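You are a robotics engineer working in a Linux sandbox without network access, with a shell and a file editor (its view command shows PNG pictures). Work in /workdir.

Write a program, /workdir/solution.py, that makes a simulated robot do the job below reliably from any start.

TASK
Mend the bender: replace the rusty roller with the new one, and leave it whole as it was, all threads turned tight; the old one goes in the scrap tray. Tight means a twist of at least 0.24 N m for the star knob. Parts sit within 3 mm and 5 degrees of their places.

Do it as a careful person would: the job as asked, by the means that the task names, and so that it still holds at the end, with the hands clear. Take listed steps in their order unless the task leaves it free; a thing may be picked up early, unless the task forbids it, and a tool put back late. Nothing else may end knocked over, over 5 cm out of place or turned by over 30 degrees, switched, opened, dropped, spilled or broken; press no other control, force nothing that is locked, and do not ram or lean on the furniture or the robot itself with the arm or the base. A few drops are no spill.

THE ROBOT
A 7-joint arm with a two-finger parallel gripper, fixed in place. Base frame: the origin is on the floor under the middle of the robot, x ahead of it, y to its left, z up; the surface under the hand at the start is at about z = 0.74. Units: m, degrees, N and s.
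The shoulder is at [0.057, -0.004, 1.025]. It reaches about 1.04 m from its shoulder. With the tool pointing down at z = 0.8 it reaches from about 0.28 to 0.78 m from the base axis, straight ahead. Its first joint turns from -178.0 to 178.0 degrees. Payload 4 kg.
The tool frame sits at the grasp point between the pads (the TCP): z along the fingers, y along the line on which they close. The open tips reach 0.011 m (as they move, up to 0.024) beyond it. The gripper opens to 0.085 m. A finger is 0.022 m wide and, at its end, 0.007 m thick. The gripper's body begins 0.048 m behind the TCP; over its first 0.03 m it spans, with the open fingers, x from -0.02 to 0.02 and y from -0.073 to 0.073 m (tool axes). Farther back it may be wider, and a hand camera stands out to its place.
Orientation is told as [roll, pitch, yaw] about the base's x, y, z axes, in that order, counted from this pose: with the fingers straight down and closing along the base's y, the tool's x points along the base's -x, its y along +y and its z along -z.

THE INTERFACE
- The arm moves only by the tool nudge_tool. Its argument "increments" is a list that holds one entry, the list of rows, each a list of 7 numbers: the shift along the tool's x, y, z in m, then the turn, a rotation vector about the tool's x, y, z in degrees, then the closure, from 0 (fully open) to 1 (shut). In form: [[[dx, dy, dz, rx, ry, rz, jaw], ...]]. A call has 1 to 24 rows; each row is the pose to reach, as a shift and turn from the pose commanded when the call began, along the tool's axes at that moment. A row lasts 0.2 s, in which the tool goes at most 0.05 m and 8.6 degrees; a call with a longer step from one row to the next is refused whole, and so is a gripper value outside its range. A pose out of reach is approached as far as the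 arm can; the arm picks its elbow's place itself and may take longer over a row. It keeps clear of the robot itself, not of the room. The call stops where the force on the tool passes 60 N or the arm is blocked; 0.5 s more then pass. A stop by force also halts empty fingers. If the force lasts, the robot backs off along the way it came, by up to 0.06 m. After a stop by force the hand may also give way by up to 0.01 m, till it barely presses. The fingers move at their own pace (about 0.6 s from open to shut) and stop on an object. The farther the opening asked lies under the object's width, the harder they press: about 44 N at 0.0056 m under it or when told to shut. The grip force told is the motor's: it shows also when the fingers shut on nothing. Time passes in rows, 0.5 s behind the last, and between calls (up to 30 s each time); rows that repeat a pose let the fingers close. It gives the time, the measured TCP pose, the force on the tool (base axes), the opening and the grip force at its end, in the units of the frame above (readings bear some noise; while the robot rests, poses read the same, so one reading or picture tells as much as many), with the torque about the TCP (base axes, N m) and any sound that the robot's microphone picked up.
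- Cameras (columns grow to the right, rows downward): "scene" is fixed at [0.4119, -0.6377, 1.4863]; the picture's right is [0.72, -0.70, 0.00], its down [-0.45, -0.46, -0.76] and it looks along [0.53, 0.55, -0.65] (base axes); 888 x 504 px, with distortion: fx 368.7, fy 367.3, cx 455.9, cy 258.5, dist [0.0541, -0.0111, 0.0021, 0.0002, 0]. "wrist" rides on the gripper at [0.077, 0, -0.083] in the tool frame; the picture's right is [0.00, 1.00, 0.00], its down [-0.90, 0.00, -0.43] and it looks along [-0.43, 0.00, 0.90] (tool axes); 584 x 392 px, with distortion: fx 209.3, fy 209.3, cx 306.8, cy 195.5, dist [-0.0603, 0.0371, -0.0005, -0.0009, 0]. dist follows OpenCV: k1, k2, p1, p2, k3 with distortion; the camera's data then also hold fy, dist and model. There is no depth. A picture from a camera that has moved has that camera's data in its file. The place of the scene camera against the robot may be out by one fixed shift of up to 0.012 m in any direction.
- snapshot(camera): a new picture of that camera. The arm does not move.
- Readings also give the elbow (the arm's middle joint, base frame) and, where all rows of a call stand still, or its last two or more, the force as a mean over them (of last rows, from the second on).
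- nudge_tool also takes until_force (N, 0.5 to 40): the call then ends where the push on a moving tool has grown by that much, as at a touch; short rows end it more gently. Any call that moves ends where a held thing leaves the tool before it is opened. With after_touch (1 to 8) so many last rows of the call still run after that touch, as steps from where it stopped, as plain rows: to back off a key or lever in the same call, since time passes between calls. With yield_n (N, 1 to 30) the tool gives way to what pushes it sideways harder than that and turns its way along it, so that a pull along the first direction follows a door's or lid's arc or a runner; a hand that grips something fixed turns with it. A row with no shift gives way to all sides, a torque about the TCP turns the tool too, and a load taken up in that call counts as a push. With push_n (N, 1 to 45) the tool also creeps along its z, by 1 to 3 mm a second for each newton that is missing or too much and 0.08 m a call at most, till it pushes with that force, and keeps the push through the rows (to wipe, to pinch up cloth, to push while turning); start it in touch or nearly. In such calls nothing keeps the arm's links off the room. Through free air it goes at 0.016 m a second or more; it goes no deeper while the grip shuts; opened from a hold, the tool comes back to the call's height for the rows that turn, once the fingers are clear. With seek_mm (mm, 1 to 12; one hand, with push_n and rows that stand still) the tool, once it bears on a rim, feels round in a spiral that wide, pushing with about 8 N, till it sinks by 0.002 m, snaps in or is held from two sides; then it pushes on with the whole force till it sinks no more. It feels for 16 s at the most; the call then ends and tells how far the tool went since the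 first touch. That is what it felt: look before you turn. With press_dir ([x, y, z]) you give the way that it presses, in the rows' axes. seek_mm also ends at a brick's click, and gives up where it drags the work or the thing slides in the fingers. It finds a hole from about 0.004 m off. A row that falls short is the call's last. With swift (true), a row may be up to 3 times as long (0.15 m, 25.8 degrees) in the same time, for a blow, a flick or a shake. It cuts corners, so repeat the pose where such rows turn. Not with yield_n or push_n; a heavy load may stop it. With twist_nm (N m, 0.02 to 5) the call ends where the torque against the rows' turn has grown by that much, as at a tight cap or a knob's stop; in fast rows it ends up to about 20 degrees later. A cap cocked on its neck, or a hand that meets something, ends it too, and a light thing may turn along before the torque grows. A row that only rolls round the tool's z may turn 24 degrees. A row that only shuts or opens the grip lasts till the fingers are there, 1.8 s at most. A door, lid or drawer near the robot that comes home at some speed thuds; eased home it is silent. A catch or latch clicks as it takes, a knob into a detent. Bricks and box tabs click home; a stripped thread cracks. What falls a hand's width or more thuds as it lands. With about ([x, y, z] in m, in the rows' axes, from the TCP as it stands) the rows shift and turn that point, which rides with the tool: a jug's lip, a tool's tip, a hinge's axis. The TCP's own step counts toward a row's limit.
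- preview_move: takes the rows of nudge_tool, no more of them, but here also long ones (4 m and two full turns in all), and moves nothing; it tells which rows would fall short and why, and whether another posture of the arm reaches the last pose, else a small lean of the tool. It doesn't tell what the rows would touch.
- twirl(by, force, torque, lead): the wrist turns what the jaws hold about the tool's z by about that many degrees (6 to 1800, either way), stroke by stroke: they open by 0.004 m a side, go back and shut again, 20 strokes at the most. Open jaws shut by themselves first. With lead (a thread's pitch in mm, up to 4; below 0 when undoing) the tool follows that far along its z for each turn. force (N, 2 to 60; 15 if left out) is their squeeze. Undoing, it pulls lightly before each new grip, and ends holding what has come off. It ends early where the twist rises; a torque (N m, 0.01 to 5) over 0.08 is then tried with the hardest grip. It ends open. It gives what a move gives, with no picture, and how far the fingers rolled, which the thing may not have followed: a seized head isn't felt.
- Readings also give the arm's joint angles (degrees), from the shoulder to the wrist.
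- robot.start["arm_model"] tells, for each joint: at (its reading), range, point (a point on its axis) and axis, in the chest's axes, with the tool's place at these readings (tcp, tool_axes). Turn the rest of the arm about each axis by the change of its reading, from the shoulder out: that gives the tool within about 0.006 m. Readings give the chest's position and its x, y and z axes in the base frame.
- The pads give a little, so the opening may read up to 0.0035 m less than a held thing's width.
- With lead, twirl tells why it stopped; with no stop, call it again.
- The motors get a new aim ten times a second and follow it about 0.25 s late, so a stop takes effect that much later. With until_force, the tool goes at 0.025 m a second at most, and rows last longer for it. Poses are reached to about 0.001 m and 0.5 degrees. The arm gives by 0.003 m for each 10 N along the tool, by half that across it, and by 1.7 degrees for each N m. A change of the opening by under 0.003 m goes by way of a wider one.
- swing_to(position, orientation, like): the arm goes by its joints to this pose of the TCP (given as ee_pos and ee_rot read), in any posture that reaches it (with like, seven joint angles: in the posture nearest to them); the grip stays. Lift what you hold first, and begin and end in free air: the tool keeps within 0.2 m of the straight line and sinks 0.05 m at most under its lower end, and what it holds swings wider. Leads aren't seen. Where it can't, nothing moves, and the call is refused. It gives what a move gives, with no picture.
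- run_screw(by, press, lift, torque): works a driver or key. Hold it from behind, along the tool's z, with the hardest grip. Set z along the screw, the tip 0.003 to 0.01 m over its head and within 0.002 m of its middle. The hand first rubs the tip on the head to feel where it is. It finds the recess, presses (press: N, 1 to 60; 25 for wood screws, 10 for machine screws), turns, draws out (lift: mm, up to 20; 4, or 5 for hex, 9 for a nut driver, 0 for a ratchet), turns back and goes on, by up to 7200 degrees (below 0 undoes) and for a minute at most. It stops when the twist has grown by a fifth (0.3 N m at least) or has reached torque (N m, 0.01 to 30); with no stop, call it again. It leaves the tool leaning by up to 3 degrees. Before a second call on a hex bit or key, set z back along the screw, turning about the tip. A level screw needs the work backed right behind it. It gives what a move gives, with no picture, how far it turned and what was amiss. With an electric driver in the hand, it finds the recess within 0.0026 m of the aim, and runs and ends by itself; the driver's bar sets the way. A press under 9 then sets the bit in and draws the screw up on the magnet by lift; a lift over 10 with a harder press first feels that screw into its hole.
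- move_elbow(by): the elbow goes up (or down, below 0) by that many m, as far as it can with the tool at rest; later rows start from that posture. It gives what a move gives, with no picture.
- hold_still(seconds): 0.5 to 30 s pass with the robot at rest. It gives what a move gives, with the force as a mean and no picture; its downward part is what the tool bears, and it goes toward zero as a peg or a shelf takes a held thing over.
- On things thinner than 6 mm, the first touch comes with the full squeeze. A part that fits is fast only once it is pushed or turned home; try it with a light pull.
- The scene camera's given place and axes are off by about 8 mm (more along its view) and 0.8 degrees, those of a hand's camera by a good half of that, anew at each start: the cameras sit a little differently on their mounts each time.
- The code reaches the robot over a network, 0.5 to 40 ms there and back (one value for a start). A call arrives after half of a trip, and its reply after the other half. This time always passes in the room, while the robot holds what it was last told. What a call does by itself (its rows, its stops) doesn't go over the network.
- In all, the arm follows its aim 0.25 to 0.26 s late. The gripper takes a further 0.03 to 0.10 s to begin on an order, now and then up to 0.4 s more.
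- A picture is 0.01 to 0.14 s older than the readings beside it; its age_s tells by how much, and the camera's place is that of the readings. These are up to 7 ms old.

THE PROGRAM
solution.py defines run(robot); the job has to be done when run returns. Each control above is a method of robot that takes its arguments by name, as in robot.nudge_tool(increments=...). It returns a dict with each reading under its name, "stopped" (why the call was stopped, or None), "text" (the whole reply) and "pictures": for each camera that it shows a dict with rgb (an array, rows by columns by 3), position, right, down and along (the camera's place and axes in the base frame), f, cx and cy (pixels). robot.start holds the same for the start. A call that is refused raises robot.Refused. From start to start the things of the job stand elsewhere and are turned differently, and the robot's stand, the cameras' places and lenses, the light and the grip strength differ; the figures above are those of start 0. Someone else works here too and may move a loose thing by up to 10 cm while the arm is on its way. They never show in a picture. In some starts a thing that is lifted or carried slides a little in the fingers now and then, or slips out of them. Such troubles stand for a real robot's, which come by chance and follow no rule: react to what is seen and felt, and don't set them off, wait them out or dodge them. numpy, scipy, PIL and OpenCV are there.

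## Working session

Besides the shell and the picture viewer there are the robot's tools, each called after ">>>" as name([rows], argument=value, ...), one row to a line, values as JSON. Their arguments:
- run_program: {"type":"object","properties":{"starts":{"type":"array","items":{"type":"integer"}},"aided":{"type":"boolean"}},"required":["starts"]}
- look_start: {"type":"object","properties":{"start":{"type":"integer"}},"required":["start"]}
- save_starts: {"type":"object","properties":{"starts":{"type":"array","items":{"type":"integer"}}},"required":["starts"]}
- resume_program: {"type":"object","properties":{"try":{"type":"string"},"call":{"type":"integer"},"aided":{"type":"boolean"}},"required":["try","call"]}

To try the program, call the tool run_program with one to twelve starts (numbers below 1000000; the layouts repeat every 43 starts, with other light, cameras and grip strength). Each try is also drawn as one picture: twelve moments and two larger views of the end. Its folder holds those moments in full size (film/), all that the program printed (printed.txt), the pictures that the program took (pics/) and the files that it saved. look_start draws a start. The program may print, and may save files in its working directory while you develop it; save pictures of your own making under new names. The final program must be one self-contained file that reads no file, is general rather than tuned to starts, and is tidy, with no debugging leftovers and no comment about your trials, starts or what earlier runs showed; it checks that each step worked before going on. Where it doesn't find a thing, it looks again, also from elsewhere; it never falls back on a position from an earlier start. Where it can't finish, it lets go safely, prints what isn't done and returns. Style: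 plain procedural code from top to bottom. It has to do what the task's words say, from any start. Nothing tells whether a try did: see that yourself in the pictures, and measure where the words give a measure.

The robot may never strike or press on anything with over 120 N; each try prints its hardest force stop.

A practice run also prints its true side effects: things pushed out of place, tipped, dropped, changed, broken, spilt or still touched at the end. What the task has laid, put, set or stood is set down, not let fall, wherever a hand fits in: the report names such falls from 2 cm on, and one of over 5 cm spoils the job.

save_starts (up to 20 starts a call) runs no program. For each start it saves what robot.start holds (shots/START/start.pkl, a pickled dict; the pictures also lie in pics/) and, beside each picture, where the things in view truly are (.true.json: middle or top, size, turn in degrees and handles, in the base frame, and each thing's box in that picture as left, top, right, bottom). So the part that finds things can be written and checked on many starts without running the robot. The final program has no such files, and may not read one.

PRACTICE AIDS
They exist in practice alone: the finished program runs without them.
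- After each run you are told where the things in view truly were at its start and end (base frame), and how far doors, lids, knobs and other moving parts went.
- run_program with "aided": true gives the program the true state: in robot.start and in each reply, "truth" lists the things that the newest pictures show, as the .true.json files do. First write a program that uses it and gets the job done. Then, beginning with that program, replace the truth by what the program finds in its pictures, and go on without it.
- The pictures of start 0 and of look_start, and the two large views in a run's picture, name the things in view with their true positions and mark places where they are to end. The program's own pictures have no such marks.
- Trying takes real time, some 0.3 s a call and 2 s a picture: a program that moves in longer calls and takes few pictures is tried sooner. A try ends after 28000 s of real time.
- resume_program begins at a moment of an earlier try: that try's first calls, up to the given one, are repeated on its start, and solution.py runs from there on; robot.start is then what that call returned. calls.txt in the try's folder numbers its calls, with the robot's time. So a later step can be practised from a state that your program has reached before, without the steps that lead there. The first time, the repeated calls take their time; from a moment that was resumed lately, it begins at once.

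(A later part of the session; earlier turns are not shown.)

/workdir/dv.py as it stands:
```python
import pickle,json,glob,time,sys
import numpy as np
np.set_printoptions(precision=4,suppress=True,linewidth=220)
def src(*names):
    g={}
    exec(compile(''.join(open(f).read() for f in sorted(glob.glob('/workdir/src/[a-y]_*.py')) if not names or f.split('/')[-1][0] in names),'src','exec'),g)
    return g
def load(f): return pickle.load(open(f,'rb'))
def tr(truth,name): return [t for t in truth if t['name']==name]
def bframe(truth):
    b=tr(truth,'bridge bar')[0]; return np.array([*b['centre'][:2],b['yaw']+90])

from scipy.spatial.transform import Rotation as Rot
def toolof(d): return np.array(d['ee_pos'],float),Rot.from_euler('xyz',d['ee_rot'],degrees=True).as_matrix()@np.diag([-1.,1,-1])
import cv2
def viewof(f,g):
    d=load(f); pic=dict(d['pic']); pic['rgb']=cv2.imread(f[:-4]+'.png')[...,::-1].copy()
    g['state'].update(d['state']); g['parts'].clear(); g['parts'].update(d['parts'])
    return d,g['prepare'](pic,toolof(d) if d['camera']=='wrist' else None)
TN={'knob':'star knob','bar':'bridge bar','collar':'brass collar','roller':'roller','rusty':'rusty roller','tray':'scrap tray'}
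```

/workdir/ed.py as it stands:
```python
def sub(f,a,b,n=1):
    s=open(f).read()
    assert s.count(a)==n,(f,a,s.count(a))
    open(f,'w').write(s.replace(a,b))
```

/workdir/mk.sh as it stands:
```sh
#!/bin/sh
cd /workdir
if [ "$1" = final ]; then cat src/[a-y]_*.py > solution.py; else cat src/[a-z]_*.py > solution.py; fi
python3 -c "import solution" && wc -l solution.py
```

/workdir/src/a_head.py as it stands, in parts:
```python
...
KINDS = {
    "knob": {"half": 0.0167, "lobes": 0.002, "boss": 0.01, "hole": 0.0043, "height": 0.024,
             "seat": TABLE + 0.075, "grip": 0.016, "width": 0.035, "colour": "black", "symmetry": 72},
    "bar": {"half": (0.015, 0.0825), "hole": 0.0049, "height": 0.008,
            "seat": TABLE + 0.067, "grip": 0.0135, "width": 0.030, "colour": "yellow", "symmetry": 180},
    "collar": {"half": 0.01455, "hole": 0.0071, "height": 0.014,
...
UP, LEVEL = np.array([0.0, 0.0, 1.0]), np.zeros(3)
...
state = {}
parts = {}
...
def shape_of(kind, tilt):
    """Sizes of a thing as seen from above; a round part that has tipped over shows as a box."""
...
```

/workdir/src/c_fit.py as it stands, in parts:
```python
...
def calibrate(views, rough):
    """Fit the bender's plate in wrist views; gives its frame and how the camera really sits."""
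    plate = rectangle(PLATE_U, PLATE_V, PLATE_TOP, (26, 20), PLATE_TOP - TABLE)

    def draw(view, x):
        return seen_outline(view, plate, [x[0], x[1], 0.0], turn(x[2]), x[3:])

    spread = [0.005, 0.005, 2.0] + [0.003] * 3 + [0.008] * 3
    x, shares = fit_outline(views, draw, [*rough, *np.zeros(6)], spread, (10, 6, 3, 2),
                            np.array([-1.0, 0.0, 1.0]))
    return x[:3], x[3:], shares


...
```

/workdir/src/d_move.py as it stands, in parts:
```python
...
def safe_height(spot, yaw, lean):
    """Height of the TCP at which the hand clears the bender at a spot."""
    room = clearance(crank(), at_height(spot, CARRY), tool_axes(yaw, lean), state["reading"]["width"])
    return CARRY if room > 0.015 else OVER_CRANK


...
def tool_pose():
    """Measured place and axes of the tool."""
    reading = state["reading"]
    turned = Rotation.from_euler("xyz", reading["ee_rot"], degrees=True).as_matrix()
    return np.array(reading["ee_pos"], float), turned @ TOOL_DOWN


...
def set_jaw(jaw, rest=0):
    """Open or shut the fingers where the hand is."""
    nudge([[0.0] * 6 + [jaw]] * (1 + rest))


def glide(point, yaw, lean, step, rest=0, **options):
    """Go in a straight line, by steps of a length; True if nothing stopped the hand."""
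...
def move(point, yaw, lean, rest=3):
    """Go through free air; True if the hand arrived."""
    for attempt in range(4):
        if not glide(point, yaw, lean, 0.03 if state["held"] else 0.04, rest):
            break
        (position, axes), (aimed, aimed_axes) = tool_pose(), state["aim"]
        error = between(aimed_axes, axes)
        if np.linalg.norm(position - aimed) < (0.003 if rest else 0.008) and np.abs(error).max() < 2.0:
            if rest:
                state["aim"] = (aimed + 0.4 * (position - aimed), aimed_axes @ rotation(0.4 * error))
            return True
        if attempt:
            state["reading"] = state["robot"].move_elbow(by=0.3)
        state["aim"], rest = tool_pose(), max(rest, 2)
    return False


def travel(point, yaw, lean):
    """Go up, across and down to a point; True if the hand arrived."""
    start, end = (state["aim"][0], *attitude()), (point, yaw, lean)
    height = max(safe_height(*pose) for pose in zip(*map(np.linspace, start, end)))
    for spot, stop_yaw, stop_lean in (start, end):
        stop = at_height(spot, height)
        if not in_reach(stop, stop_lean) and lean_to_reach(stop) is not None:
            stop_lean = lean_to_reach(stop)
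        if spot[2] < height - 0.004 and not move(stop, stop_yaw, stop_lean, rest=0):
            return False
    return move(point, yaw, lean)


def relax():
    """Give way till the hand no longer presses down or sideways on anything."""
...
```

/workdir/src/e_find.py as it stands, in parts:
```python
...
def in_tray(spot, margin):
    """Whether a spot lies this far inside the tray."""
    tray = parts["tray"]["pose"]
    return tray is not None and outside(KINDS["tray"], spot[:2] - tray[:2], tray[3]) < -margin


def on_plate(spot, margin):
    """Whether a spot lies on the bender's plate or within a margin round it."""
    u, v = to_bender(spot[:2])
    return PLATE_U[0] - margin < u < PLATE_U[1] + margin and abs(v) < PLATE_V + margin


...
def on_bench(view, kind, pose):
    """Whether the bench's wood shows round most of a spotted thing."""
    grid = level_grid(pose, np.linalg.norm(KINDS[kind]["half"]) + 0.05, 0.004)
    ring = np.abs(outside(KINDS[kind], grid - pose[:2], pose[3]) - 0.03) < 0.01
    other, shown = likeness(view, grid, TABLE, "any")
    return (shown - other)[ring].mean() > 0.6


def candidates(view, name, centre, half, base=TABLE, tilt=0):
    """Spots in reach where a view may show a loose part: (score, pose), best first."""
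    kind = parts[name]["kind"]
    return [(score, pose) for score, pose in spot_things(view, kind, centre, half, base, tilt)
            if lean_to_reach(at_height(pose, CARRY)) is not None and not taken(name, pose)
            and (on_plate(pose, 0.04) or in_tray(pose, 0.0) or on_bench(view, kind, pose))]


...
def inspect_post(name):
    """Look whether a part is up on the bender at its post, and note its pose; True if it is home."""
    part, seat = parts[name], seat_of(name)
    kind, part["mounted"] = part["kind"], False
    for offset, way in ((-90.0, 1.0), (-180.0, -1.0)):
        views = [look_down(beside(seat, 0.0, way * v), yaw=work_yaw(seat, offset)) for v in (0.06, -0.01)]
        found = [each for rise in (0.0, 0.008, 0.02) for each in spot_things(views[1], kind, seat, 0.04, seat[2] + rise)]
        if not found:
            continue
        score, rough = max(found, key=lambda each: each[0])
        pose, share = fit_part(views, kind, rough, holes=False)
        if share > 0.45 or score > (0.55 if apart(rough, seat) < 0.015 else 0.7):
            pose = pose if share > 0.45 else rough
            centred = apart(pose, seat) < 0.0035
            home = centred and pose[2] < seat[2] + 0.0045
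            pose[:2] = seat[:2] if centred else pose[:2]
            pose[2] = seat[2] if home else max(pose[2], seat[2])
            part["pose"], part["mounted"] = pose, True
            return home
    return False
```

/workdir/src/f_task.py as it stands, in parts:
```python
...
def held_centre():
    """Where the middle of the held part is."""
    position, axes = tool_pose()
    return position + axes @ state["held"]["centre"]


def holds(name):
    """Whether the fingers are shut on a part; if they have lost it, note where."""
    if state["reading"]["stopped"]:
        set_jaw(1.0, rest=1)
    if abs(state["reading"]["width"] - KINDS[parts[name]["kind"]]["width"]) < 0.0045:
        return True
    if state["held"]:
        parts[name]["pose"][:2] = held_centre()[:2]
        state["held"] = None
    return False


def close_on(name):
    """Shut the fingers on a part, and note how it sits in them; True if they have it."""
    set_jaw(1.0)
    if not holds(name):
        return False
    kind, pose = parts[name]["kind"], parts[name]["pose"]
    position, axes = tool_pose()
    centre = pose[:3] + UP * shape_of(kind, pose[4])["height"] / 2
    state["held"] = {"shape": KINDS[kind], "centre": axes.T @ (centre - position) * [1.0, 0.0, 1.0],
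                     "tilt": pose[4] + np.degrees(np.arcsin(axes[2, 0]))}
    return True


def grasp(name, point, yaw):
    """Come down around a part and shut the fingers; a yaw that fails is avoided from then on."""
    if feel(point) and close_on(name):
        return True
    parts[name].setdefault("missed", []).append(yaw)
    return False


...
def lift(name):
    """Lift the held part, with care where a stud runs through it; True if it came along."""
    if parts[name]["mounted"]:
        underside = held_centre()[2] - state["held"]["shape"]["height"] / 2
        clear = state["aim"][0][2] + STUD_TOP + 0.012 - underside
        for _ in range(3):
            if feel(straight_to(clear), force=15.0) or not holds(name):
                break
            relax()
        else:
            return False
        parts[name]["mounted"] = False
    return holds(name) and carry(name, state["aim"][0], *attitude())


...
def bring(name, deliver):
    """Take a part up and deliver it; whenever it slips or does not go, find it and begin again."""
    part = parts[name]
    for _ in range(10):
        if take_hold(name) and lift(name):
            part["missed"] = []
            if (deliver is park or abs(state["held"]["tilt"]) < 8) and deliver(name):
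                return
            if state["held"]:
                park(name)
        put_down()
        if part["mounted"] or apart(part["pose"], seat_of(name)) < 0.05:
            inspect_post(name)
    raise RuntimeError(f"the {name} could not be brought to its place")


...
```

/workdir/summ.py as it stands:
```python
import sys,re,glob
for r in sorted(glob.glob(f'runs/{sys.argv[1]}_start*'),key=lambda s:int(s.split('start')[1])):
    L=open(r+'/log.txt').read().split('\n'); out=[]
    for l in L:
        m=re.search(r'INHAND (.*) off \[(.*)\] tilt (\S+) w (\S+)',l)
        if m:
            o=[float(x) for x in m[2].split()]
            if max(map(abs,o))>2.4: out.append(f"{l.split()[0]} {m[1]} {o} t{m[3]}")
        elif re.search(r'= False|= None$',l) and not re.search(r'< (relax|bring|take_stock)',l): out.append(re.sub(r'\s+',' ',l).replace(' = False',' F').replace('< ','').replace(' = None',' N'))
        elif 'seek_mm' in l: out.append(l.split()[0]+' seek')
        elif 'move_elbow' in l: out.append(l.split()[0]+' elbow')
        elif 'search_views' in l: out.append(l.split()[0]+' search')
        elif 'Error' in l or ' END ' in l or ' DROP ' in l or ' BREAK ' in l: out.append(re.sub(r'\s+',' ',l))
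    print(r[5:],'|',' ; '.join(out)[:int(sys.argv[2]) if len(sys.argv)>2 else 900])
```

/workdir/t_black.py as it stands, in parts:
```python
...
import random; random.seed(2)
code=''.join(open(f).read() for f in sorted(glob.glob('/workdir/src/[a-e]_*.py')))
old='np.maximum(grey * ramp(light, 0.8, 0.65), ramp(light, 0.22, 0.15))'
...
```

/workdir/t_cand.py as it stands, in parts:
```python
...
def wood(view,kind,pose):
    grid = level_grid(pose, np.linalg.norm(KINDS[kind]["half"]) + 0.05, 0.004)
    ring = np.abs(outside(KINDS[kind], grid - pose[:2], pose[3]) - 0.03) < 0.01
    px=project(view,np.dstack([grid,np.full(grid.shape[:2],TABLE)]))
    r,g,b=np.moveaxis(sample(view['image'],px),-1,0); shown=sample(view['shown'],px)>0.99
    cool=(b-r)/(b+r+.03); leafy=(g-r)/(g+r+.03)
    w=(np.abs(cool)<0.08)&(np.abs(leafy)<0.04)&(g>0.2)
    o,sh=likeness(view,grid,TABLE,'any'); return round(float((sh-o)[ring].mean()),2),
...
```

```bash
cd /workdir && python3 - <<'E'
from ed import sub
sub('src/e_find.py','''    """Whether the bench's wood shows round most of a spotted thing."""''','''    """Whether most of what shows round a spotted thing is the bench's wood."""''')
sub('src/e_find.py','''    return (shown - other)[ring].mean() > 0.6
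''','''    return other[ring].sum() < 0.4 * shown[ring].sum()
''')
sub('src/e_find.py','''            and (on_plate(pose, 0.04) or in_tray(pose, 0.0) or on_bench(view, kind, pose))]''','''            and (score > 0.85 or on_plate(pose, 0.07) or in_tray(pose, -0.04) or on_bench(view, kind, pose))]''')
sub('src/d_move.py','''    """Go through free air; True if the hand arrived."""
    for attempt in range(4):
        if not glide(point, yaw, lean, 0.03 if state["held"] else 0.04, rest):
            break
''','''    """Go through free air; True if the hand arrived."""
    for attempt in range(4):
        if not glide(point, yaw, lean, 0.03 if state["held"] else 0.04, rest):
            break
        if np.linalg.norm(state["reading"]["force"]) > 15.0:
            relax()
            break
''')
sub('src/d_move.py','''    """Go up, across and down to a point; True if the hand arrived."""''','''    """Go up, across and down to a point, feeling the way down next to the crank; True if the hand arrived."""''')
sub('src/d_move.py','''            return False
    return move(point, yaw, lean)
''','''            return False
    if point[2] < safe_height(*end) - 0.05 and not glide(point, yaw, lean, 0.005, until_force=4.0):
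        return False
    return move(point, yaw, lean)
''')
s=open('src/f_task.py').read()
a=s.index('def holds('); b=s.index('def grasp(')
s=s[:a]+'''def holds(name):
    """Whether the fingers are shut on a part; if they have lost it, note where."""
    if state["reading"]["stopped"]:
        set_jaw(1.0, rest=1)
    if abs(state["reading"]["width"] - (state["held"] or KINDS[parts[name]["kind"]])["width"]) < 0.0045:
        return True
    if state["held"]:
        parts[name]["pose"][:2] = held_centre()[:2]
        state["held"] = None
    return False


def close_on(name):
    """Shut the fingers on a part, and note how it sits in them; True if they have it.

    A loose part that leans on something may be caught askew; it then has to be put down again first.
    """
    set_jaw(1.0)
    kind, pose, width = parts[name]["kind"], parts[name]["pose"], state["reading"]["width"]
    shape, (position, axes), askew = KINDS[kind], tool_pose(), not holds(name)
    if askew and (parts[name]["mounted"] or not shape["height"] - 0.003 < width < 1.2 * shape["width"]):
        return False
    centre = pose[:3] + UP * shape_of(kind, pose[4])["height"] / 2
    tilt = pose[4] + np.degrees(np.arcsin(axes[2, 0]))
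    state["held"] = {"shape": shape, "width": width, "centre": axes.T @ (centre - position) * [1.0, 0.0, 1.0],
                     "tilt": tilt, "upright": abs(tilt) < 8 and not askew}
    return True


'''+s[b:]
open('src/f_task.py','w').write(s)
sub('src/f_task.py','''abs(state["held"]["tilt"]) < 8) and deliver''','''state["held"]["upright"]) and deliver''')
sub('src/f_task.py','''    """Lift the held part, with care where a stud runs through it; True if it came along."""
    if parts[name]["mounted"]:
''','''    """Lift the held part, with care where it may catch on the bender; True if it came along."""
    if on_plate(held_centre(), 0.04):
''')
E
grep -n "def lift" -A16 src/f_task.py; grep -n "def slide_on" -A32 src/f_task.py | tail -8
```

```text
128:def lift(name):
129-    """Lift the held part, with care where it may catch on the bender; True if it came along."""
130-    if on_plate(held_centre(), 0.04):
131-        underside = held_centre()[2] - state["held"]["shape"]["height"] / 2
132-        clear = state["aim"][0][2] + STUD_TOP + 0.012 - underside
133-        for _ in range(3):
134-            if feel(straight_to(clear), force=15.0) or not holds(name):
135-                break
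136-            relax()
137-        else:
138-            return False
139-        parts[name]["mounted"] = False
140-    return holds(name) and carry(name, state["aim"][0], *attitude())
141-
142-
143-def carry(name, spot, yaw, lean):
144-    """Take the hand to the height of carrying over a spot; True if the part came there with it."""
276-    if state["held"] and not lift(name):
277-        put_down()
278-    return False
279-
280-
281-def mount(name):
282-    """Put the held part in its place in the bender; True if it is then seen there."""
283-    return slide_on(name) and inspect_post(name)
```

```bash
cd /workdir && ./mk.sh && cp -r src src_v2c
```

```text
1323 solution.py
```

>>> run_program(starts=[160,161,162,163,164,165,166,167,168,169,170,171], aided=true)

```text
start 160: the program ran to its end; ended at 920 s after 496 calls; force stops 0; side effects: none; picture: runs/027_start160/film.png
truly, at the start (base frame, m): roller middle [0.688, 0.133, 0.776], turned -90.0 degrees; brass collar middle [0.688, 0.133, 0.799], turned -90.0 degrees; roller middle [0.564, 0.254, 0.756], turned 139.0 degrees; brass collar middle [0.688, 0.017, 0.799], turned -90.0 degrees; bridge bar middle [0.688, 0.075, 0.811], turned -90.0 degrees; star knob middle [0.688, 0.133, 0.827], turned -90.0 degrees; star knob middle [0.688, 0.017, 0.827], turned -90.0 degrees; rusty roller middle [0.688, 0.017, 0.776], turned -90.0 degrees; scrap tray top [0.698, -0.255, 0.744], turned -90.0 degrees; scrap tray middle [0.698, -0.255, 0.757], turned -90.0 degrees
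truly, at the end (base frame, m): roller middle [0.688, 0.133, 0.776], turned -90.0 degrees; brass collar middle [0.688, 0.133, 0.799], turned -90.0 degrees; roller middle [0.688, 0.017, 0.776], turned 141.0 degrees; brass collar middle [0.688, 0.017, 0.799], turned -90.0 degrees; bridge bar middle [0.689, 0.075, 0.811], turned -90.0 degrees; star knob middle [0.688, 0.133, 0.827], turned -156.0 degrees; star knob middle [0.688, 0.017, 0.827], turned -157.0 degrees; rusty roller middle [0.695, -0.252, 0.76], turned -90.0 degrees; scrap tray top [0.698, -0.255, 0.744], turned -90.0 degrees; bender crank middle [0.769, 0.104, 0.823], turned to 0.0 degrees (shut 0.0, open 360.0); scrap tray middle [0.698, -0.255, 0.757], turned -90.0 degrees
truly, parts that move: bender crank turns from 0 (shut) to 360 (open) degrees: 0 at the start, 0 to 0 on the way, 0 at the end
The bender is mended, and the rusty roller is in the scrap tray.

start 161: the program ran to its end; ended at 492 s after 300 calls; force stops 0; side effects: none; picture: runs/027_start161/film.png
truly, at the start (base frame, m): roller middle [0.638, 0.083, 0.776], turned -90.0 degrees; brass collar middle [0.638, 0.083, 0.799], turned -90.0 degrees; roller middle [0.469, 0.231, 0.756], turned 134.0 degrees; brass collar middle [0.638, -0.033, 0.799], turned -90.0 degrees; bridge bar middle [0.638, 0.025, 0.811], turned -90.0 degrees; star knob middle [0.638, 0.083, 0.827], turned -90.0 degrees; star knob middle [0.638, -0.033, 0.827], turned -90.0 degrees; rusty roller middle [0.638, -0.033, 0.776], turned -90.0 degrees; scrap tray top [0.648, -0.305, 0.744], turned -90.0 degrees; scrap tray middle [0.648, -0.305, 0.757], turned -90.0 degrees
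truly, at the end (base frame, m): roller middle [0.638, 0.083, 0.776], turned -90.0 degrees; brass collar middle [0.638, 0.083, 0.799], turned -90.0 degrees; roller middle [0.469, 0.231, 0.756], turned 134.0 degrees; brass collar middle [0.638, -0.033, 0.799], turned -90.0 degrees; bridge bar middle [0.638, 0.025, 0.811], turned -90.0 degrees; star knob middle [0.638, 0.083, 0.827], turned -90.0 degrees; star knob middle [0.638, -0.033, 0.827], turned -90.0 degrees; rusty roller middle [0.638, -0.033, 0.776], turned -90.0 degrees; scrap tray top [0.648, -0.305, 0.744], turned -90.0 degrees; bender crank middle [0.719, 0.054, 0.823], turned to 0.0 degrees (shut 0.0, open 360.0); scrap tray middle [0.648, -0.305, 0.757], turned -90.0 degrees
truly, parts that move: bender crank turns from 0 (shut) to 360 (open) degrees: 0 at the start, 0 to 0 on the way, 0 at the end
Stopped: the bender was not found.
Not done: take off the first knob; take off the second knob; take off the bar; take off the collar; scrap the rusty roller; put on the new roller; put on the collar; put on the bar; screw on the first knob; screw on the second knob

start 162: the program ran to its end; ended at 920 s after 522 calls; force stops 0; side effects: none; picture: runs/027_start162/film.png
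truly, at the start (base frame, m): roller middle [0.638, 0.183, 0.776], turned -90.0 degrees; brass collar middle [0.638, 0.183, 0.799], turned -90.0 degrees; roller middle [0.683, 0.338, 0.756], turned 71.0 degrees; brass collar middle [0.638, 0.067, 0.799], turned -90.0 degrees; bridge bar middle [0.638, 0.125, 0.811], turned -90.0 degrees; star knob middle [0.638, 0.183, 0.827], turned -90.0 degrees; star knob middle [0.638, 0.067, 0.827], turned -90.0 degrees; rusty roller middle [0.638, 0.067, 0.776], turned -90.0 degrees; scrap tray top [0.648, -0.205, 0.744], turned -90.0 degrees; scrap tray middle [0.648, -0.205, 0.757], turned -90.0 degrees
truly, at the end (base frame, m): roller middle [0.638, 0.183, 0.776], turned -90.0 degrees; brass collar middle [0.638, 0.183, 0.799], turned -90.0 degrees; roller middle [0.638, 0.067, 0.776], turned 81.0 degrees; brass collar middle [0.638, 0.067, 0.799], turned -90.0 degrees; bridge bar middle [0.638, 0.125, 0.811], turned -90.0 degrees; star knob middle [0.638, 0.183, 0.827], turned -159.0 degrees; star knob middle [0.638, 0.067, 0.827], turned -164.0 degrees; rusty roller middle [0.649, -0.203, 0.76], turned -90.0 degrees; scrap tray top [0.648, -0.205, 0.744], turned -90.0 degrees; bender crank middle [0.719, 0.154, 0.823], turned to 0.0 degrees (shut 0.0, open 360.0); scrap tray middle [0.648, -0.205, 0.757], turned -90.0 degrees
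truly, parts that move: bender crank turns from 0 (shut) to 360 (open) degrees: 0 at the start, 0 to 0 on the way, 0 at the end
The bender is mended, and the rusty roller is in the scrap tray.

start 163: the program ran to its end; ended at 903 s after 495 calls; force stops 0; side effects: none; picture: runs/027_start163/film.png
truly, at the start (base frame, m): roller middle [0.638, 0.283, 0.776], turned -90.0 degrees; brass collar middle [0.638, 0.283, 0.799], turned -90.0 degrees; roller middle [0.526, 0.414, 0.756], turned 83.0 degrees; brass collar middle [0.638, 0.167, 0.799], turned -90.0 degrees; bridge bar middle [0.638, 0.225, 0.811], turned -90.0 degrees; star knob middle [0.638, 0.283, 0.827], turned -90.0 degrees; star knob middle [0.638, 0.167, 0.827], turned -90.0 degrees; rusty roller middle [0.638, 0.167, 0.776], turned -90.0 degrees; scrap tray top [0.648, -0.105, 0.744], turned -90.0 degrees
truly, at the end (base frame, m): roller middle [0.638, 0.283, 0.776], turned -90.0 degrees; brass collar middle [0.638, 0.283, 0.799], turned -90.0 degrees; roller middle [0.638, 0.167, 0.776], turned 83.0 degrees; brass collar middle [0.638, 0.167, 0.799], turned -90.0 degrees; bridge bar middle [0.639, 0.226, 0.811], turned -90.0 degrees; star knob middle [0.638, 0.283, 0.827], turned 163.0 degrees; star knob middle [0.638, 0.167, 0.827], turned -155.0 degrees; rusty roller middle [0.649, -0.106, 0.76], turned -90.0 degrees; scrap tray top [0.648, -0.105, 0.744], turned -90.0 degrees; bender crank middle [0.719, 0.254, 0.823], turned to 0.0 degrees (shut 0.0, open 360.0); scrap tray middle [0.648, -0.105, 0.757], turned -90.0 degrees
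truly, parts that move: bender crank turns from 0 (shut) to 360 (open) degrees: 0 at the start, 0 to 0 on the way, 0 at the end
The bender is mended, and the rusty roller is in the scrap tray.

start 164: the program ran to its end; ended at 889 s after 496 calls; force stops 0; side effects: none; picture: runs/027_start164/film.png
truly, at the start (base frame, m): roller middle [0.638, -0.017, 0.776], turned -90.0 degrees; brass collar middle [0.638, -0.017, 0.799], turned -90.0 degrees; roller middle [0.68, 0.169, 0.756], turned -135.0 degrees; brass collar middle [0.638, -0.133, 0.799], turned -90.0 degrees; bridge bar middle [0.638, -0.075, 0.811], turned -90.0 degrees; star knob middle [0.638, -0.017, 0.827], turned -90.0 degrees; star knob middle [0.638, -0.133, 0.827], turned -90.0 degrees; rusty roller middle [0.638, -0.133, 0.776], turned -90.0 degrees; scrap tray top [0.648, -0.405, 0.744], turned -90.0 degrees; bender crank middle [0.719, -0.046, 0.823], turned to 0.0 degrees (shut 0.0, open 360.0)
truly, at the end (base frame, m): roller middle [0.638, -0.017, 0.776], turned -90.0 degrees; brass collar middle [0.638, -0.017, 0.799], turned -90.0 degrees; roller middle [0.638, -0.133, 0.776], turned -135.0 degrees; brass collar middle [0.638, -0.133, 0.799], turned -91.0 degrees; bridge bar middle [0.639, -0.074, 0.811], turned -90.0 degrees; star knob middle [0.638, -0.017, 0.827], turned -162.0 degrees; star knob middle [0.638, -0.133, 0.827], turned -157.0 degrees; rusty roller middle [0.648, -0.404, 0.76], turned -88.0 degrees; scrap tray top [0.648, -0.405, 0.744], turned -90.0 degrees; bender crank middle [0.719, -0.046, 0.823], turned to 0.0 degrees (shut 0.0, open 360.0); scrap tray middle [0.648, -0.405, 0.757], turned -90.0 degrees
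truly, parts that move: bender crank turns from 0 (shut) to 360 (open) degrees: 0 at the start, 0 to 0 on the way, 0 at the end
The bender is mended, and the rusty roller is in the scrap tray.

start 165: the program ran to its end; ended at 918 s after 506 calls; force stops 0; side effects: none; picture: runs/027_start165/film.png
truly, at the start (base frame, m): roller middle [0.688, 0.133, 0.776], turned -90.0 degrees; brass collar middle [0.688, 0.133, 0.799], turned -90.0 degrees; roller middle [0.719, 0.251, 0.756], turned 87.0 degrees; brass collar middle [0.688, 0.017, 0.799], turned -90.0 degrees; bridge bar middle [0.688, 0.075, 0.811], turned -90.0 degrees; star knob middle [0.688, 0.133, 0.827], turned -90.0 degrees; star knob middle [0.688, 0.017, 0.827], turned -90.0 degrees; rusty roller middle [0.688, 0.017, 0.776], turned -90.0 degrees; scrap tray top [0.698, -0.255, 0.744], turned -90.0 degrees
truly, at the end (base frame, m): roller middle [0.688, 0.133, 0.776], turned -90.0 degrees; brass collar middle [0.688, 0.133, 0.799], turned -90.0 degrees; roller middle [0.688, 0.017, 0.776], turned 107.0 degrees; brass collar middle [0.688, 0.017, 0.799], turned -90.0 degrees; bridge bar middle [0.688, 0.074, 0.811], turned -90.0 degrees; star knob middle [0.688, 0.133, 0.827], turned -128.0 degrees; star knob middle [0.688, 0.017, 0.827], turned -118.0 degrees; rusty roller middle [0.696, -0.255, 0.76], turned -90.0 degrees; scrap tray top [0.698, -0.255, 0.744], turned -90.0 degrees; bender crank middle [0.769, 0.104, 0.823], turned to 0.0 degrees (shut 0.0, open 360.0); scrap tray middle [0.698, -0.255, 0.757], turned -90.0 degrees
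truly, parts that move: bender crank turns from 0 (shut) to 360 (open) degrees: 0 at the start, 0 to 0 on the way, 0 at the end
The bender is mended, and the rusty roller is in the scrap tray.

start 166: the program ran to its end; ended at 888 s after 478 calls; force stops 0; side effects: none; picture: runs/027_start166/film.png
truly, at the start (base frame, m): roller middle [0.688, 0.133, 0.776], turned -90.0 degrees; brass collar middle [0.688, 0.133, 0.799], turned -90.0 degrees; roller middle [0.522, -0.016, 0.756], turned 35.0 degrees; brass collar middle [0.688, 0.017, 0.799], turned -90.0 degrees; bridge bar middle [0.688, 0.075, 0.811], turned -90.0 degrees; star knob middle [0.688, 0.133, 0.827], turned -90.0 degrees; star knob middle [0.688, 0.017, 0.827], turned -90.0 degrees; rusty roller middle [0.688, 0.017, 0.776], turned -90.0 degrees; scrap tray top [0.698, -0.255, 0.744], turned -90.0 degrees
truly, at the end (base frame, m): roller middle [0.688, 0.133, 0.776], turned -90.0 degrees; brass collar middle [0.688, 0.133, 0.799], turned -90.0 degrees; roller middle [0.688, 0.017, 0.776], turned 35.0 degrees; brass collar middle [0.688, 0.017, 0.799], turned -91.0 degrees; bridge bar middle [0.689, 0.075, 0.811], turned -90.0 degrees; star knob middle [0.688, 0.133, 0.827], turned -153.0 degrees; star knob middle [0.688, 0.017, 0.827], turned -155.0 degrees; rusty roller middle [0.697, -0.254, 0.76], turned -90.0 degrees; scrap tray top [0.698, -0.255, 0.744], turned -90.0 degrees; bender crank middle [0.769, 0.104, 0.823], turned to 0.0 degrees (shut 0.0, open 360.0); scrap tray middle [0.698, -0.255, 0.757], turned -90.0 degrees
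truly, parts that move: bender crank turns from 0 (shut) to 360 (open) degrees: 0 at the start, 0 to 0 on the way, 0 at the end
The bender is mended, and the rusty roller is in the scrap tray.

start 167: the program ran to its end; ended at 950 s after 524 calls; force stops 0; side effects: none; picture: runs/027_start167/film.png
truly, at the start (base frame, m): roller middle [0.688, 0.033, 0.776], turned -90.0 degrees; brass collar middle [0.688, 0.033, 0.799], turned -90.0 degrees; roller middle [0.711, 0.334, 0.756], turned 145.0 degrees; brass collar middle [0.688, -0.083, 0.799], turned -90.0 degrees; bridge bar middle [0.688, -0.025, 0.811], turned -90.0 degrees; star knob middle [0.688, 0.033, 0.827], turned -90.0 degrees; star knob middle [0.688, -0.083, 0.827], turned -90.0 degrees; rusty roller middle [0.688, -0.083, 0.776], turned -90.0 degrees; scrap tray top [0.698, -0.355, 0.744], turned -90.0 degrees; bender crank middle [0.769, 0.004, 0.823], turned to 0.0 degrees (shut 0.0, open 360.0)
truly, at the end (base frame, m): roller middle [0.688, 0.033, 0.776], turned -90.0 degrees; brass collar middle [0.688, 0.033, 0.799], turned -90.0 degrees; roller middle [0.688, -0.083, 0.776], turned 175.0 degrees; brass collar middle [0.688, -0.083, 0.799], turned -90.0 degrees; bridge bar middle [0.687, -0.024, 0.811], turned -90.0 degrees; star knob middle [0.688, 0.033, 0.827], turned -163.0 degrees; star knob middle [0.688, -0.083, 0.827], turned 50.0 degrees; rusty roller middle [0.7, -0.357, 0.76], turned -87.0 degrees; scrap tray top [0.698, -0.355, 0.744], turned -90.0 degrees; bender crank middle [0.769, 0.004, 0.823], turned to 0.0 degrees (shut 0.0, open 360.0); scrap tray middle [0.698, -0.355, 0.757], turned -90.0 degrees
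truly, parts that move: bender crank turns from 0 (shut) to 360 (open) degrees: 0 at the start, 0 to 0 on the way, 0 at the end
The bender is mended, and the rusty roller is in the scrap tray.

start 168: the program ran to its end; ended at 933 s after 499 calls; force stops 0; side effects: none; picture: runs/027_start168/film.png
truly, at the start (base frame, m): roller middle [0.688, 0.033, 0.776], turned -90.0 degrees; brass collar middle [0.688, 0.033, 0.799], turned -90.0 degrees; roller middle [0.716, 0.23, 0.756], turned 53.0 degrees; brass collar middle [0.688, -0.083, 0.799], turned -90.0 degrees; bridge bar middle [0.688, -0.025, 0.811], turned -90.0 degrees; star knob middle [0.688, 0.033, 0.827], turned -90.0 degrees; star knob middle [0.688, -0.083, 0.827], turned -90.0 degrees; rusty roller middle [0.688, -0.083, 0.776], turned -90.0 degrees; scrap tray top [0.698, -0.355, 0.744], turned -90.0 degrees; bender crank middle [0.769, 0.004, 0.823], turned to 0.0 degrees (shut 0.0, open 360.0)
truly, at the end (base frame, m): roller middle [0.688, 0.033, 0.776], turned -90.0 degrees; brass collar middle [0.688, 0.033, 0.799], turned -90.0 degrees; roller middle [0.688, -0.083, 0.776], turned 64.0 degrees; brass collar middle [0.688, -0.083, 0.799], turned -121.0 degrees; bridge bar middle [0.688, -0.025, 0.811], turned -90.0 degrees; star knob middle [0.688, 0.033, 0.827], turned -121.0 degrees; star knob middle [0.688, -0.083, 0.827], turned -125.0 degrees; rusty roller middle [0.699, -0.353, 0.76], turned -88.0 degrees; scrap tray top [0.698, -0.355, 0.744], turned -90.0 degrees; bender crank middle [0.769, 0.004, 0.823], turned to 0.0 degrees (shut 0.0, open 360.0); scrap tray middle [0.698, -0.355, 0.757], turned -90.0 degrees
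truly, parts that move: bender crank turns from 0 (shut) to 360 (open) degrees: 0 at the start, 0 to 0 on the way, 0 at the end
The bender is mended, and the rusty roller is in the scrap tray.

start 169: the program ran to its end; ended at 944 s after 518 calls; force stops 0; side effects: none; picture: runs/027_start169/film.png
truly, at the start (base frame, m): roller middle [0.439, -0.463, 0.776], turned -135.0 degrees; brass collar middle [0.439, -0.463, 0.799], turned -135.0 degrees; roller middle [0.625, -0.463, 0.756], turned 75.0 degrees; brass collar middle [0.357, -0.545, 0.799], turned -135.0 degrees; bridge bar middle [0.398, -0.504, 0.811], turned -135.0 degrees; star knob middle [0.439, -0.463, 0.827], turned -135.0 degrees; star knob middle [0.357, -0.545, 0.827], turned -135.0 degrees; rusty roller middle [0.357, -0.545, 0.776], turned -135.0 degrees; scrap tray top [0.172, -0.745, 0.744], turned -135.0 degrees; bender crank middle [0.476, -0.54, 0.823], turned to 0.0 degrees (shut 0.0, open 360.0)
truly, at the end (base frame, m): roller middle [0.439, -0.463, 0.776], turned -135.0 degrees; brass collar middle [0.439, -0.463, 0.799], turned -135.0 degrees; roller middle [0.357, -0.545, 0.776], turned 175.0 degrees; brass collar middle [0.357, -0.545, 0.799], turned -135.0 degrees; bridge bar middle [0.398, -0.503, 0.811], turned -134.0 degrees; star knob middle [0.439, -0.463, 0.827], turned 159.0 degrees; star knob middle [0.357, -0.545, 0.827], turned -168.0 degrees; rusty roller middle [0.173, -0.747, 0.76], turned -130.0 degrees; scrap tray top [0.172, -0.745, 0.744], turned -135.0 degrees; bender crank middle [0.476, -0.54, 0.823], turned to 0.0 degrees (shut 0.0, open 360.0); scrap tray middle [0.172, -0.745, 0.757], turned -135.0 degrees
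truly, parts that move: bender crank turns from 0 (shut) to 360 (open) degrees: 0 at the start, 0 to 0 on the way, 0 at the end
The bender is mended, and the rusty roller is in the scrap tray.

start 170: the program ran to its end; ended at 930 s after 535 calls; force stops 0; side effects: none; picture: runs/027_start170/film.png
truly, at the start (base frame, m): roller middle [0.638, 0.183, 0.776], turned -90.0 degrees; brass collar middle [0.638, 0.183, 0.799], turned -90.0 degrees; roller middle [0.504, 0.201, 0.756], turned -176.0 degrees; brass collar middle [0.638, 0.067, 0.799], turned -90.0 degrees; bridge bar middle [0.638, 0.125, 0.811], turned -90.0 degrees; star knob middle [0.638, 0.183, 0.827], turned -90.0 degrees; star knob middle [0.638, 0.067, 0.827], turned -90.0 degrees; rusty roller middle [0.638, 0.067, 0.776], turned -90.0 degrees; scrap tray top [0.648, -0.205, 0.744], turned -90.0 degrees; scrap tray middle [0.648, -0.205, 0.757], turned -90.0 degrees
truly, at the end (base frame, m): roller middle [0.638, 0.183, 0.776], turned -90.0 degrees; brass collar middle [0.638, 0.183, 0.799], turned -90.0 degrees; roller middle [0.638, 0.067, 0.776], turned -175.0 degrees; brass collar middle [0.638, 0.067, 0.799], turned -20.0 degrees; bridge bar middle [0.638, 0.124, 0.811], turned -90.0 degrees; star knob middle [0.638, 0.183, 0.827], turned -156.0 degrees; star knob middle [0.638, 0.067, 0.827], turned -117.0 degrees; rusty roller middle [0.648, -0.202, 0.76], turned -94.0 degrees; scrap tray top [0.648, -0.205, 0.744], turned -90.0 degrees; bender crank middle [0.719, 0.154, 0.823], turned to 0.0 degrees (shut 0.0, open 360.0); scrap tray middle [0.648, -0.205, 0.757], turned -90.0 degrees
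truly, parts that move: bender crank turns from 0 (shut) to 360 (open) degrees: 0 at the start, 0 to 0 on the way, 0 at the end
The bender is mended, and the rusty roller is in the scrap tray.

start 171: the program ran to its end; ended at 929 s after 500 calls; force stops 0; side effects: none; picture: runs/027_start171/film.png
truly, at the start (base frame, m): roller middle [0.688, 0.083, 0.776], turned -90.0 degrees; brass collar middle [0.688, 0.083, 0.799], turned -90.0 degrees; roller middle [0.696, 0.278, 0.756], turned 169.0 degrees; brass collar middle [0.688, -0.033, 0.799], turned -90.0 degrees; bridge bar middle [0.688, 0.025, 0.811], turned -90.0 degrees; star knob middle [0.688, 0.083, 0.827], turned -90.0 degrees; star knob middle [0.688, -0.033, 0.827], turned -90.0 degrees; rusty roller middle [0.688, -0.033, 0.776], turned -90.0 degrees; scrap tray top [0.698, -0.305, 0.744], turned -90.0 degrees
truly, at the end (base frame, m): roller middle [0.688, 0.083, 0.776], turned -90.0 degrees; brass collar middle [0.688, 0.083, 0.799], turned -90.0 degrees; roller middle [0.688, -0.033, 0.776], turned -171.0 degrees; brass collar middle [0.688, -0.033, 0.799], turned -90.0 degrees; bridge bar middle [0.688, 0.025, 0.811], turned 90.0 degrees; star knob middle [0.688, 0.083, 0.827], turned -156.0 degrees; star knob middle [0.688, -0.033, 0.827], turned -121.0 degrees; rusty roller middle [0.7, -0.303, 0.76], turned -88.0 degrees; scrap tray top [0.698, -0.305, 0.744], turned -90.0 degrees; bender crank middle [0.769, 0.054, 0.823], turned to 0.0 degrees (shut 0.0, open 360.0); scrap tray middle [0.698, -0.305, 0.757], turned -90.0 degrees
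truly, parts that move: bender crank turns from 0 (shut) to 360 (open) degrees: 0 at the start, 0 to 0 on the way, 0 at the end
The bender is mended, and the rusty roller is in the scrap tray.
```

```bash
cd /workdir && python3 summ.py 027 420 | sed 's/take_hold [a-z ]* F ; //g'; grep 'calibrate\|spot_bender' runs/027_start161/log.txt | cut -c1-260 | head -5; echo; for r in runs/02[3-7]_*; do grep -h -m1 calibrate $r/log.txt | sed 's/.*\],\[//' | tr -d '[]' | python3 -c "
import sys,numpy as np
s=np.array(eval(sys.stdin.read())); print('$r'[14:],round(np.median(s),2),round(s.min(),2))"; done | sort -u | sort -k2,2n | head -8; python3 - <<'E'
import cv2,glob,numpy as np
fs=sorted(glob.glob('runs/027_start161/p00[2-7]*.png'))
ims=[cv2.imread(f)[:260] for f in fs]
cv2.imwrite('v/m1.png',np.vstack([np.hstack(ims[i:i+3]) for i in (0,3)]))
E
```

```text
027_start160 | 466 move F ; 466 travel F ; 466 lift new roller F ; 920 END elbow 1.1538 fmax 11.6
027_start161 | 40 survey_bender N ; 80 survey_bender N ; 117 survey_bender N ; 158 survey_bender N ; 198 survey_bender N ; 239 survey_bender N ; 280 survey_bender N ; 320 survey_bender N ; 364 survey_bender N ; 402 survey_bender N ; 448 survey_bender N ; 488 survey_bender N ; 492 END elbow 1.239 fmax 1.8
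027_start162 | 582 pick_loose first knob F ; 582 590 search ; 920 END elbow 1.1205 fmax 13.1
027_start163 | 903 END elbow 1.1676 fmax 12.5
027_start164 | 889 END elbow 1.1159 fmax 11.7
027_start165 | 918 END elbow 1.1534 fmax 11.7
027_start166 | 888 END elbow 1.1463 fmax 12.3
027_start167 | 201 star knob [-1.1, -0.3, 4.7] t8 ; 950 END elbow 1.1409 fmax 9.9
027_start168 | 506 close_on collar F ; 506 pick_loose collar F ; 506 933 END elbow 1.1373 fmax 11.5
027_start169 | 944 END elbow 1.1098 fmax 12.3
027_start170 | 415 rusty roller [0.6, 0.4, 3.2] t0 ; 493 close_on collar F ; 493 pick_loose collar F ; 493 504 search ; 930 END elbow 1.1758 fmax 12.9
027_start171 | 542 close_on bar F ; 542 pick_loose bar F ; 542 929 END elbow 1.1549 fmax 12.5
9  < spot_bender = [0.3458,[0.642, 0.03, 0.0]]
18   < spot_bender = [0.4484,[0.65, 0.014, 0.0]]
40   < calibrate = [[0.6476, 0.015, 0.0001],[-0.0015, -0.0042, 0.0034, -0.0039, 0.0087, 0.0019],[0.6957, 0.5435, 0.4891, 0.5217, 0.0326, 0.0217, 0.0]]
44  < spot_bender = [0.4885,[0.624, 0.036, 0.0]]
57   < spot_bender = [0.4497,[0.652, 0.016, 0.0]]

161 0.49 0.0
163 0.68 0.46
150 0.75 0.54
152 0.76 0.54
152 0.78 0.54
164 0.83 0.53
146 0.84 0.5
159 0.84 0.5
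```

View /workdir/v/m1.png

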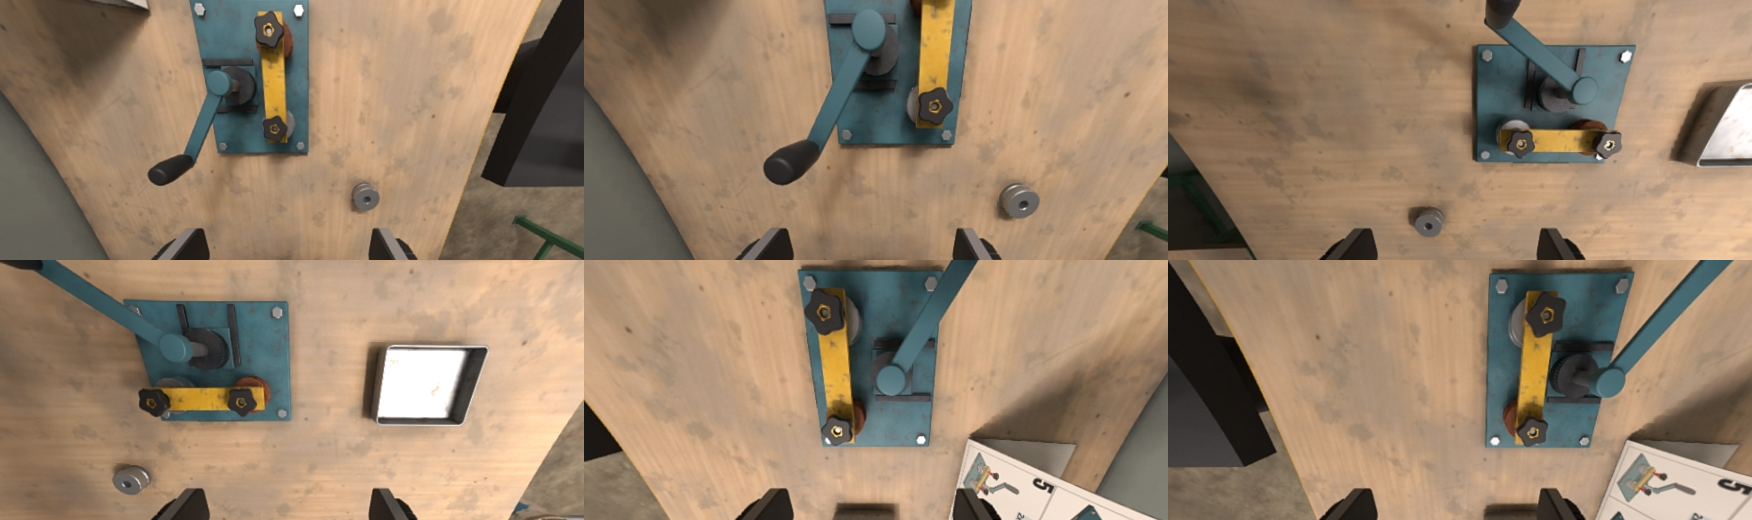

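```bash
cd /workdir && cat > t_basin.py <<'E'
from dv import *
code=''.join(open(f).read() for f in sorted(glob.glob('/workdir/src/[a-e]_*.py')))
V={'old':'(10, 6, 3, 2)','w24':'(24, 12, 6, 3, 2)','w32':'(32, 20, 12, 6, 3, 2)'}
G={}
for k,e in V.items():
    G[k]={}; exec(code.replace('(10, 6, 3, 2)',e),G[k])
runs={r.split('start')[1]:r for r in sorted(glob.glob('runs/02[0-7]_*')) if glob.glob(r+'/p008_survey*')}
rng=np.random.default_rng(int(sys.argv[1]))
for n,r in list(runs.items())[int(sys.argv[1])::2]:
    fs=sorted(glob.glob(r+'/p00[2-8]_survey*.pkl')); g=G['old']
    ds,vs=zip(*[viewof(f,g) for f in fs]); true=bframe([d['truth'] for d in ds if tr(d['truth'],'bridge bar')][0]); rough=ds[1]['state']['bender']
    a=rng.uniform(0,6.3); out=[]
    for k,g in G.items():
        g['state']['lens']=np.zeros(6)
        for start in (rough,true+[0.022*np.cos(a),0.022*np.sin(a),3]):
            fr,lens,sh=g['calibrate'](vs,start); out.append(f"{1000*g['apart'](fr,true):4.1f}/{sh.min():.2f}")
    print(n,f"{1000*g['apart'](rough,true):4.1f}",' '.join(out))
E
for i in 0 1; do OMP_NUM_THREADS=1 python3 t_basin.py $i > /tmp/fp$i.txt 2>&1 & done; wait; cat /tmp/fp[01].txt | sort -k2,2nr | head -32
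```

```text
161 16.3 13.9/0.00 17.9/0.33  0.3/0.54  0.3/0.54  0.3/0.54  0.3/0.55
157 10.4  0.3/0.55  0.3/0.55  0.3/0.55  0.3/0.55  0.3/0.55  0.3/0.55
144  9.4  0.1/0.51 23.7/0.13  0.1/0.51  0.1/0.51  0.1/0.51  0.1/0.51
151  9.4  0.3/0.54  0.3/0.54  0.3/0.54  0.3/0.54  0.3/0.54  0.3/0.54
149  7.3  0.2/0.54 23.6/0.33  0.2/0.54  0.2/0.54  0.2/0.53  0.2/0.54
152  7.3  0.4/0.54  0.4/0.54  0.4/0.54  0.4/0.54  0.4/0.54  0.4/0.54
156  7.3  0.2/0.54  0.2/0.54  0.2/0.54  0.2/0.54  0.2/0.54  0.2/0.54
169  7.1  0.2/0.58  0.2/0.58  0.2/0.58  0.2/0.58  0.2/0.58  0.2/0.58
141  7.0  0.3/0.55  0.3/0.55  0.3/0.55  0.3/0.55  0.3/0.55  0.3/0.55
166  6.4  0.3/0.51 24.6/0.18  0.3/0.51  0.3/0.51  0.3/0.51  0.3/0.51
158  5.4  0.3/0.55 22.0/0.21  0.3/0.55  0.3/0.55  0.3/0.55  0.3/0.55
165  5.0  0.3/0.50 22.6/0.27  0.3/0.50  0.3/0.50  0.3/0.50  0.3/0.50
130  4.1  0.4/0.57  0.4/0.57  0.4/0.57  0.4/0.57  0.4/0.57  0.4/0.57
153  4.1  0.5/0.54  0.5/0.54  0.5/0.54  0.5/0.54  0.5/0.54  0.5/0.54
160  4.1  0.3/0.49  0.3/0.50  0.3/0.49  0.3/0.50  0.3/0.49  0.3/0.49
145  3.6  0.4/0.52 22.0/0.21  0.4/0.52  0.4/0.52  0.4/0.52  0.4/0.53
146  3.6  0.3/0.50  0.3/0.50  0.3/0.50  0.3/0.50  0.3/0.50  0.3/0.50
148  3.6  0.3/0.50 23.2/0.28  0.3/0.51  0.3/0.50  0.3/0.51  0.3/0.50
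171  3.6  0.2/0.50  0.2/0.50  0.2/0.50  0.2/0.50  0.2/0.50  0.2/0.50
162  3.0  0.1/0.50 24.4/0.17  0.1/0.50  0.1/0.49  0.1/0.50  0.1/0.50
170  3.0  0.2/0.53 24.6/0.30  0.2/0.53  0.2/0.53  0.2/0.53  0.2/0.53
143  2.2  0.1/0.57 20.6/0.33  0.1/0.57  0.1/0.57  0.1/0.57  0.1/0.57
150  2.2  0.1/0.54  0.2/0.54  0.2/0.54  0.2/0.54  0.1/0.54  0.1/0.54
155  2.2  0.3/0.52  0.3/0.52  0.3/0.52  0.3/0.53  0.3/0.52  0.3/0.52
159  2.2  0.1/0.50 24.5/0.14  0.1/0.50  0.1/0.50  0.1/0.50  0.1/0.50
163  2.2  0.5/0.46 20.2/0.16  0.5/0.46  0.5/0.46  0.5/0.46  0.5/0.46
168  2.2  0.2/0.57 18.5/0.30  0.2/0.57  0.2/0.57  0.2/0.57  0.2/0.57
142  1.0  0.3/0.50 23.3/0.20  0.3/0.50  0.3/0.50  0.3/0.50  0.3/0.50
147  1.0  0.3/0.51  0.3/0.51  0.3/0.51  0.3/0.51  0.3/0.51  0.3/0.51
154  1.0  0.2/0.55  0.2/0.55  0.2/0.55  0.2/0.55  0.2/0.55  0.2/0.55
164  1.0  0.4/0.53  0.4/0.53  0.4/0.53  0.4/0.53  0.4/0.53  0.4/0.53
167  1.0  0.1/0.52 18.1/0.30  0.1/0.52  0.1/0.52  0.1/0.52  0.1/0.52
```

```bash
cd /workdir && awk '$1>=530 && $1<=585' runs/027_start171/log.txt | grep 'plan_grip\|< examine' | cut -c1-150; awk '$1>=186 && $1<=202' runs/027_start167/log.txt | cut -c1-170 | tail -14
```

```text
535     < plan_grip bar = [[0.5584, -0.009, 0.7655],-90.18,[0.0, -0.0, 0.0]]
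552      < examine bar = [1,[0.5083, 0.1052, 0.7383, -0.8165, 0.0],view]
552     < plan_grip bar = [[0.5087, 0.1381, 0.7638],-270.8,[-0.0, 0.0, -0.0]]
564     < plan_grip bar = [[0.5084, 0.1385, 0.7655],-270.7,[-0.0, 0.0, -0.0]]
575     < plan_grip bar = [[0.688, -0.0082, 0.8325],-89.96,[0.0, 0.0, 0.0]]
194    < unscrew first knob = True
194   < take_hold first knob = True
194   > lift first knob
196    .99 4 {'until_force': 15.0} [0.6895, -0.0834, 0.8738] [0.2, -0.1, -72.3] F [-0.2, 0.2, -0.6] Tz -0.01 w 0.0372 j [-54, 92]  
196      .100 1  [0.6896, -0.0829, 0.8899] [0.2, -0.1, -72.3] F [-0.4, -0.6, 0.5] Tz -0.01 w 0.0372 j [-54, 93]  
198      .101 4  [0.6896, -0.0832, 0.8897] [0.2, -0.1, -72.3] F [0.14, 0.07, -0.03] Tz 0.0 w 0.0372 j [-54, 93]  
198   < lift first knob = True
198   > park first knob
198    < free_spot first knob = [0.5679, -0.1751]
200      .102 9  [0.6683, -0.2322, 0.8904] [-0.2, 0.1, -90.0] F [0.05, -0.11, -0.02] Tz 0.02 w 0.0372 j [-51, 92]  
201    .103 1  [0.6684, -0.2321, 0.8904] [-0.2, 0.1, -90.0] F [0.04, -0.29, -0.56] Tz -0.01 w 0.0372 j [-51, 92]  
201    PIC p013_park [('star knob', [0.668, -0.232, 0.869], 106.0, 8)]
201    INHAND star knob off [-1.1 -0.3  4.7] tilt 8 w 0.0372
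201    > set_down first knob [0.5679, -0.1751] -90.01 [-0.1, 0.0, -0.0]
```

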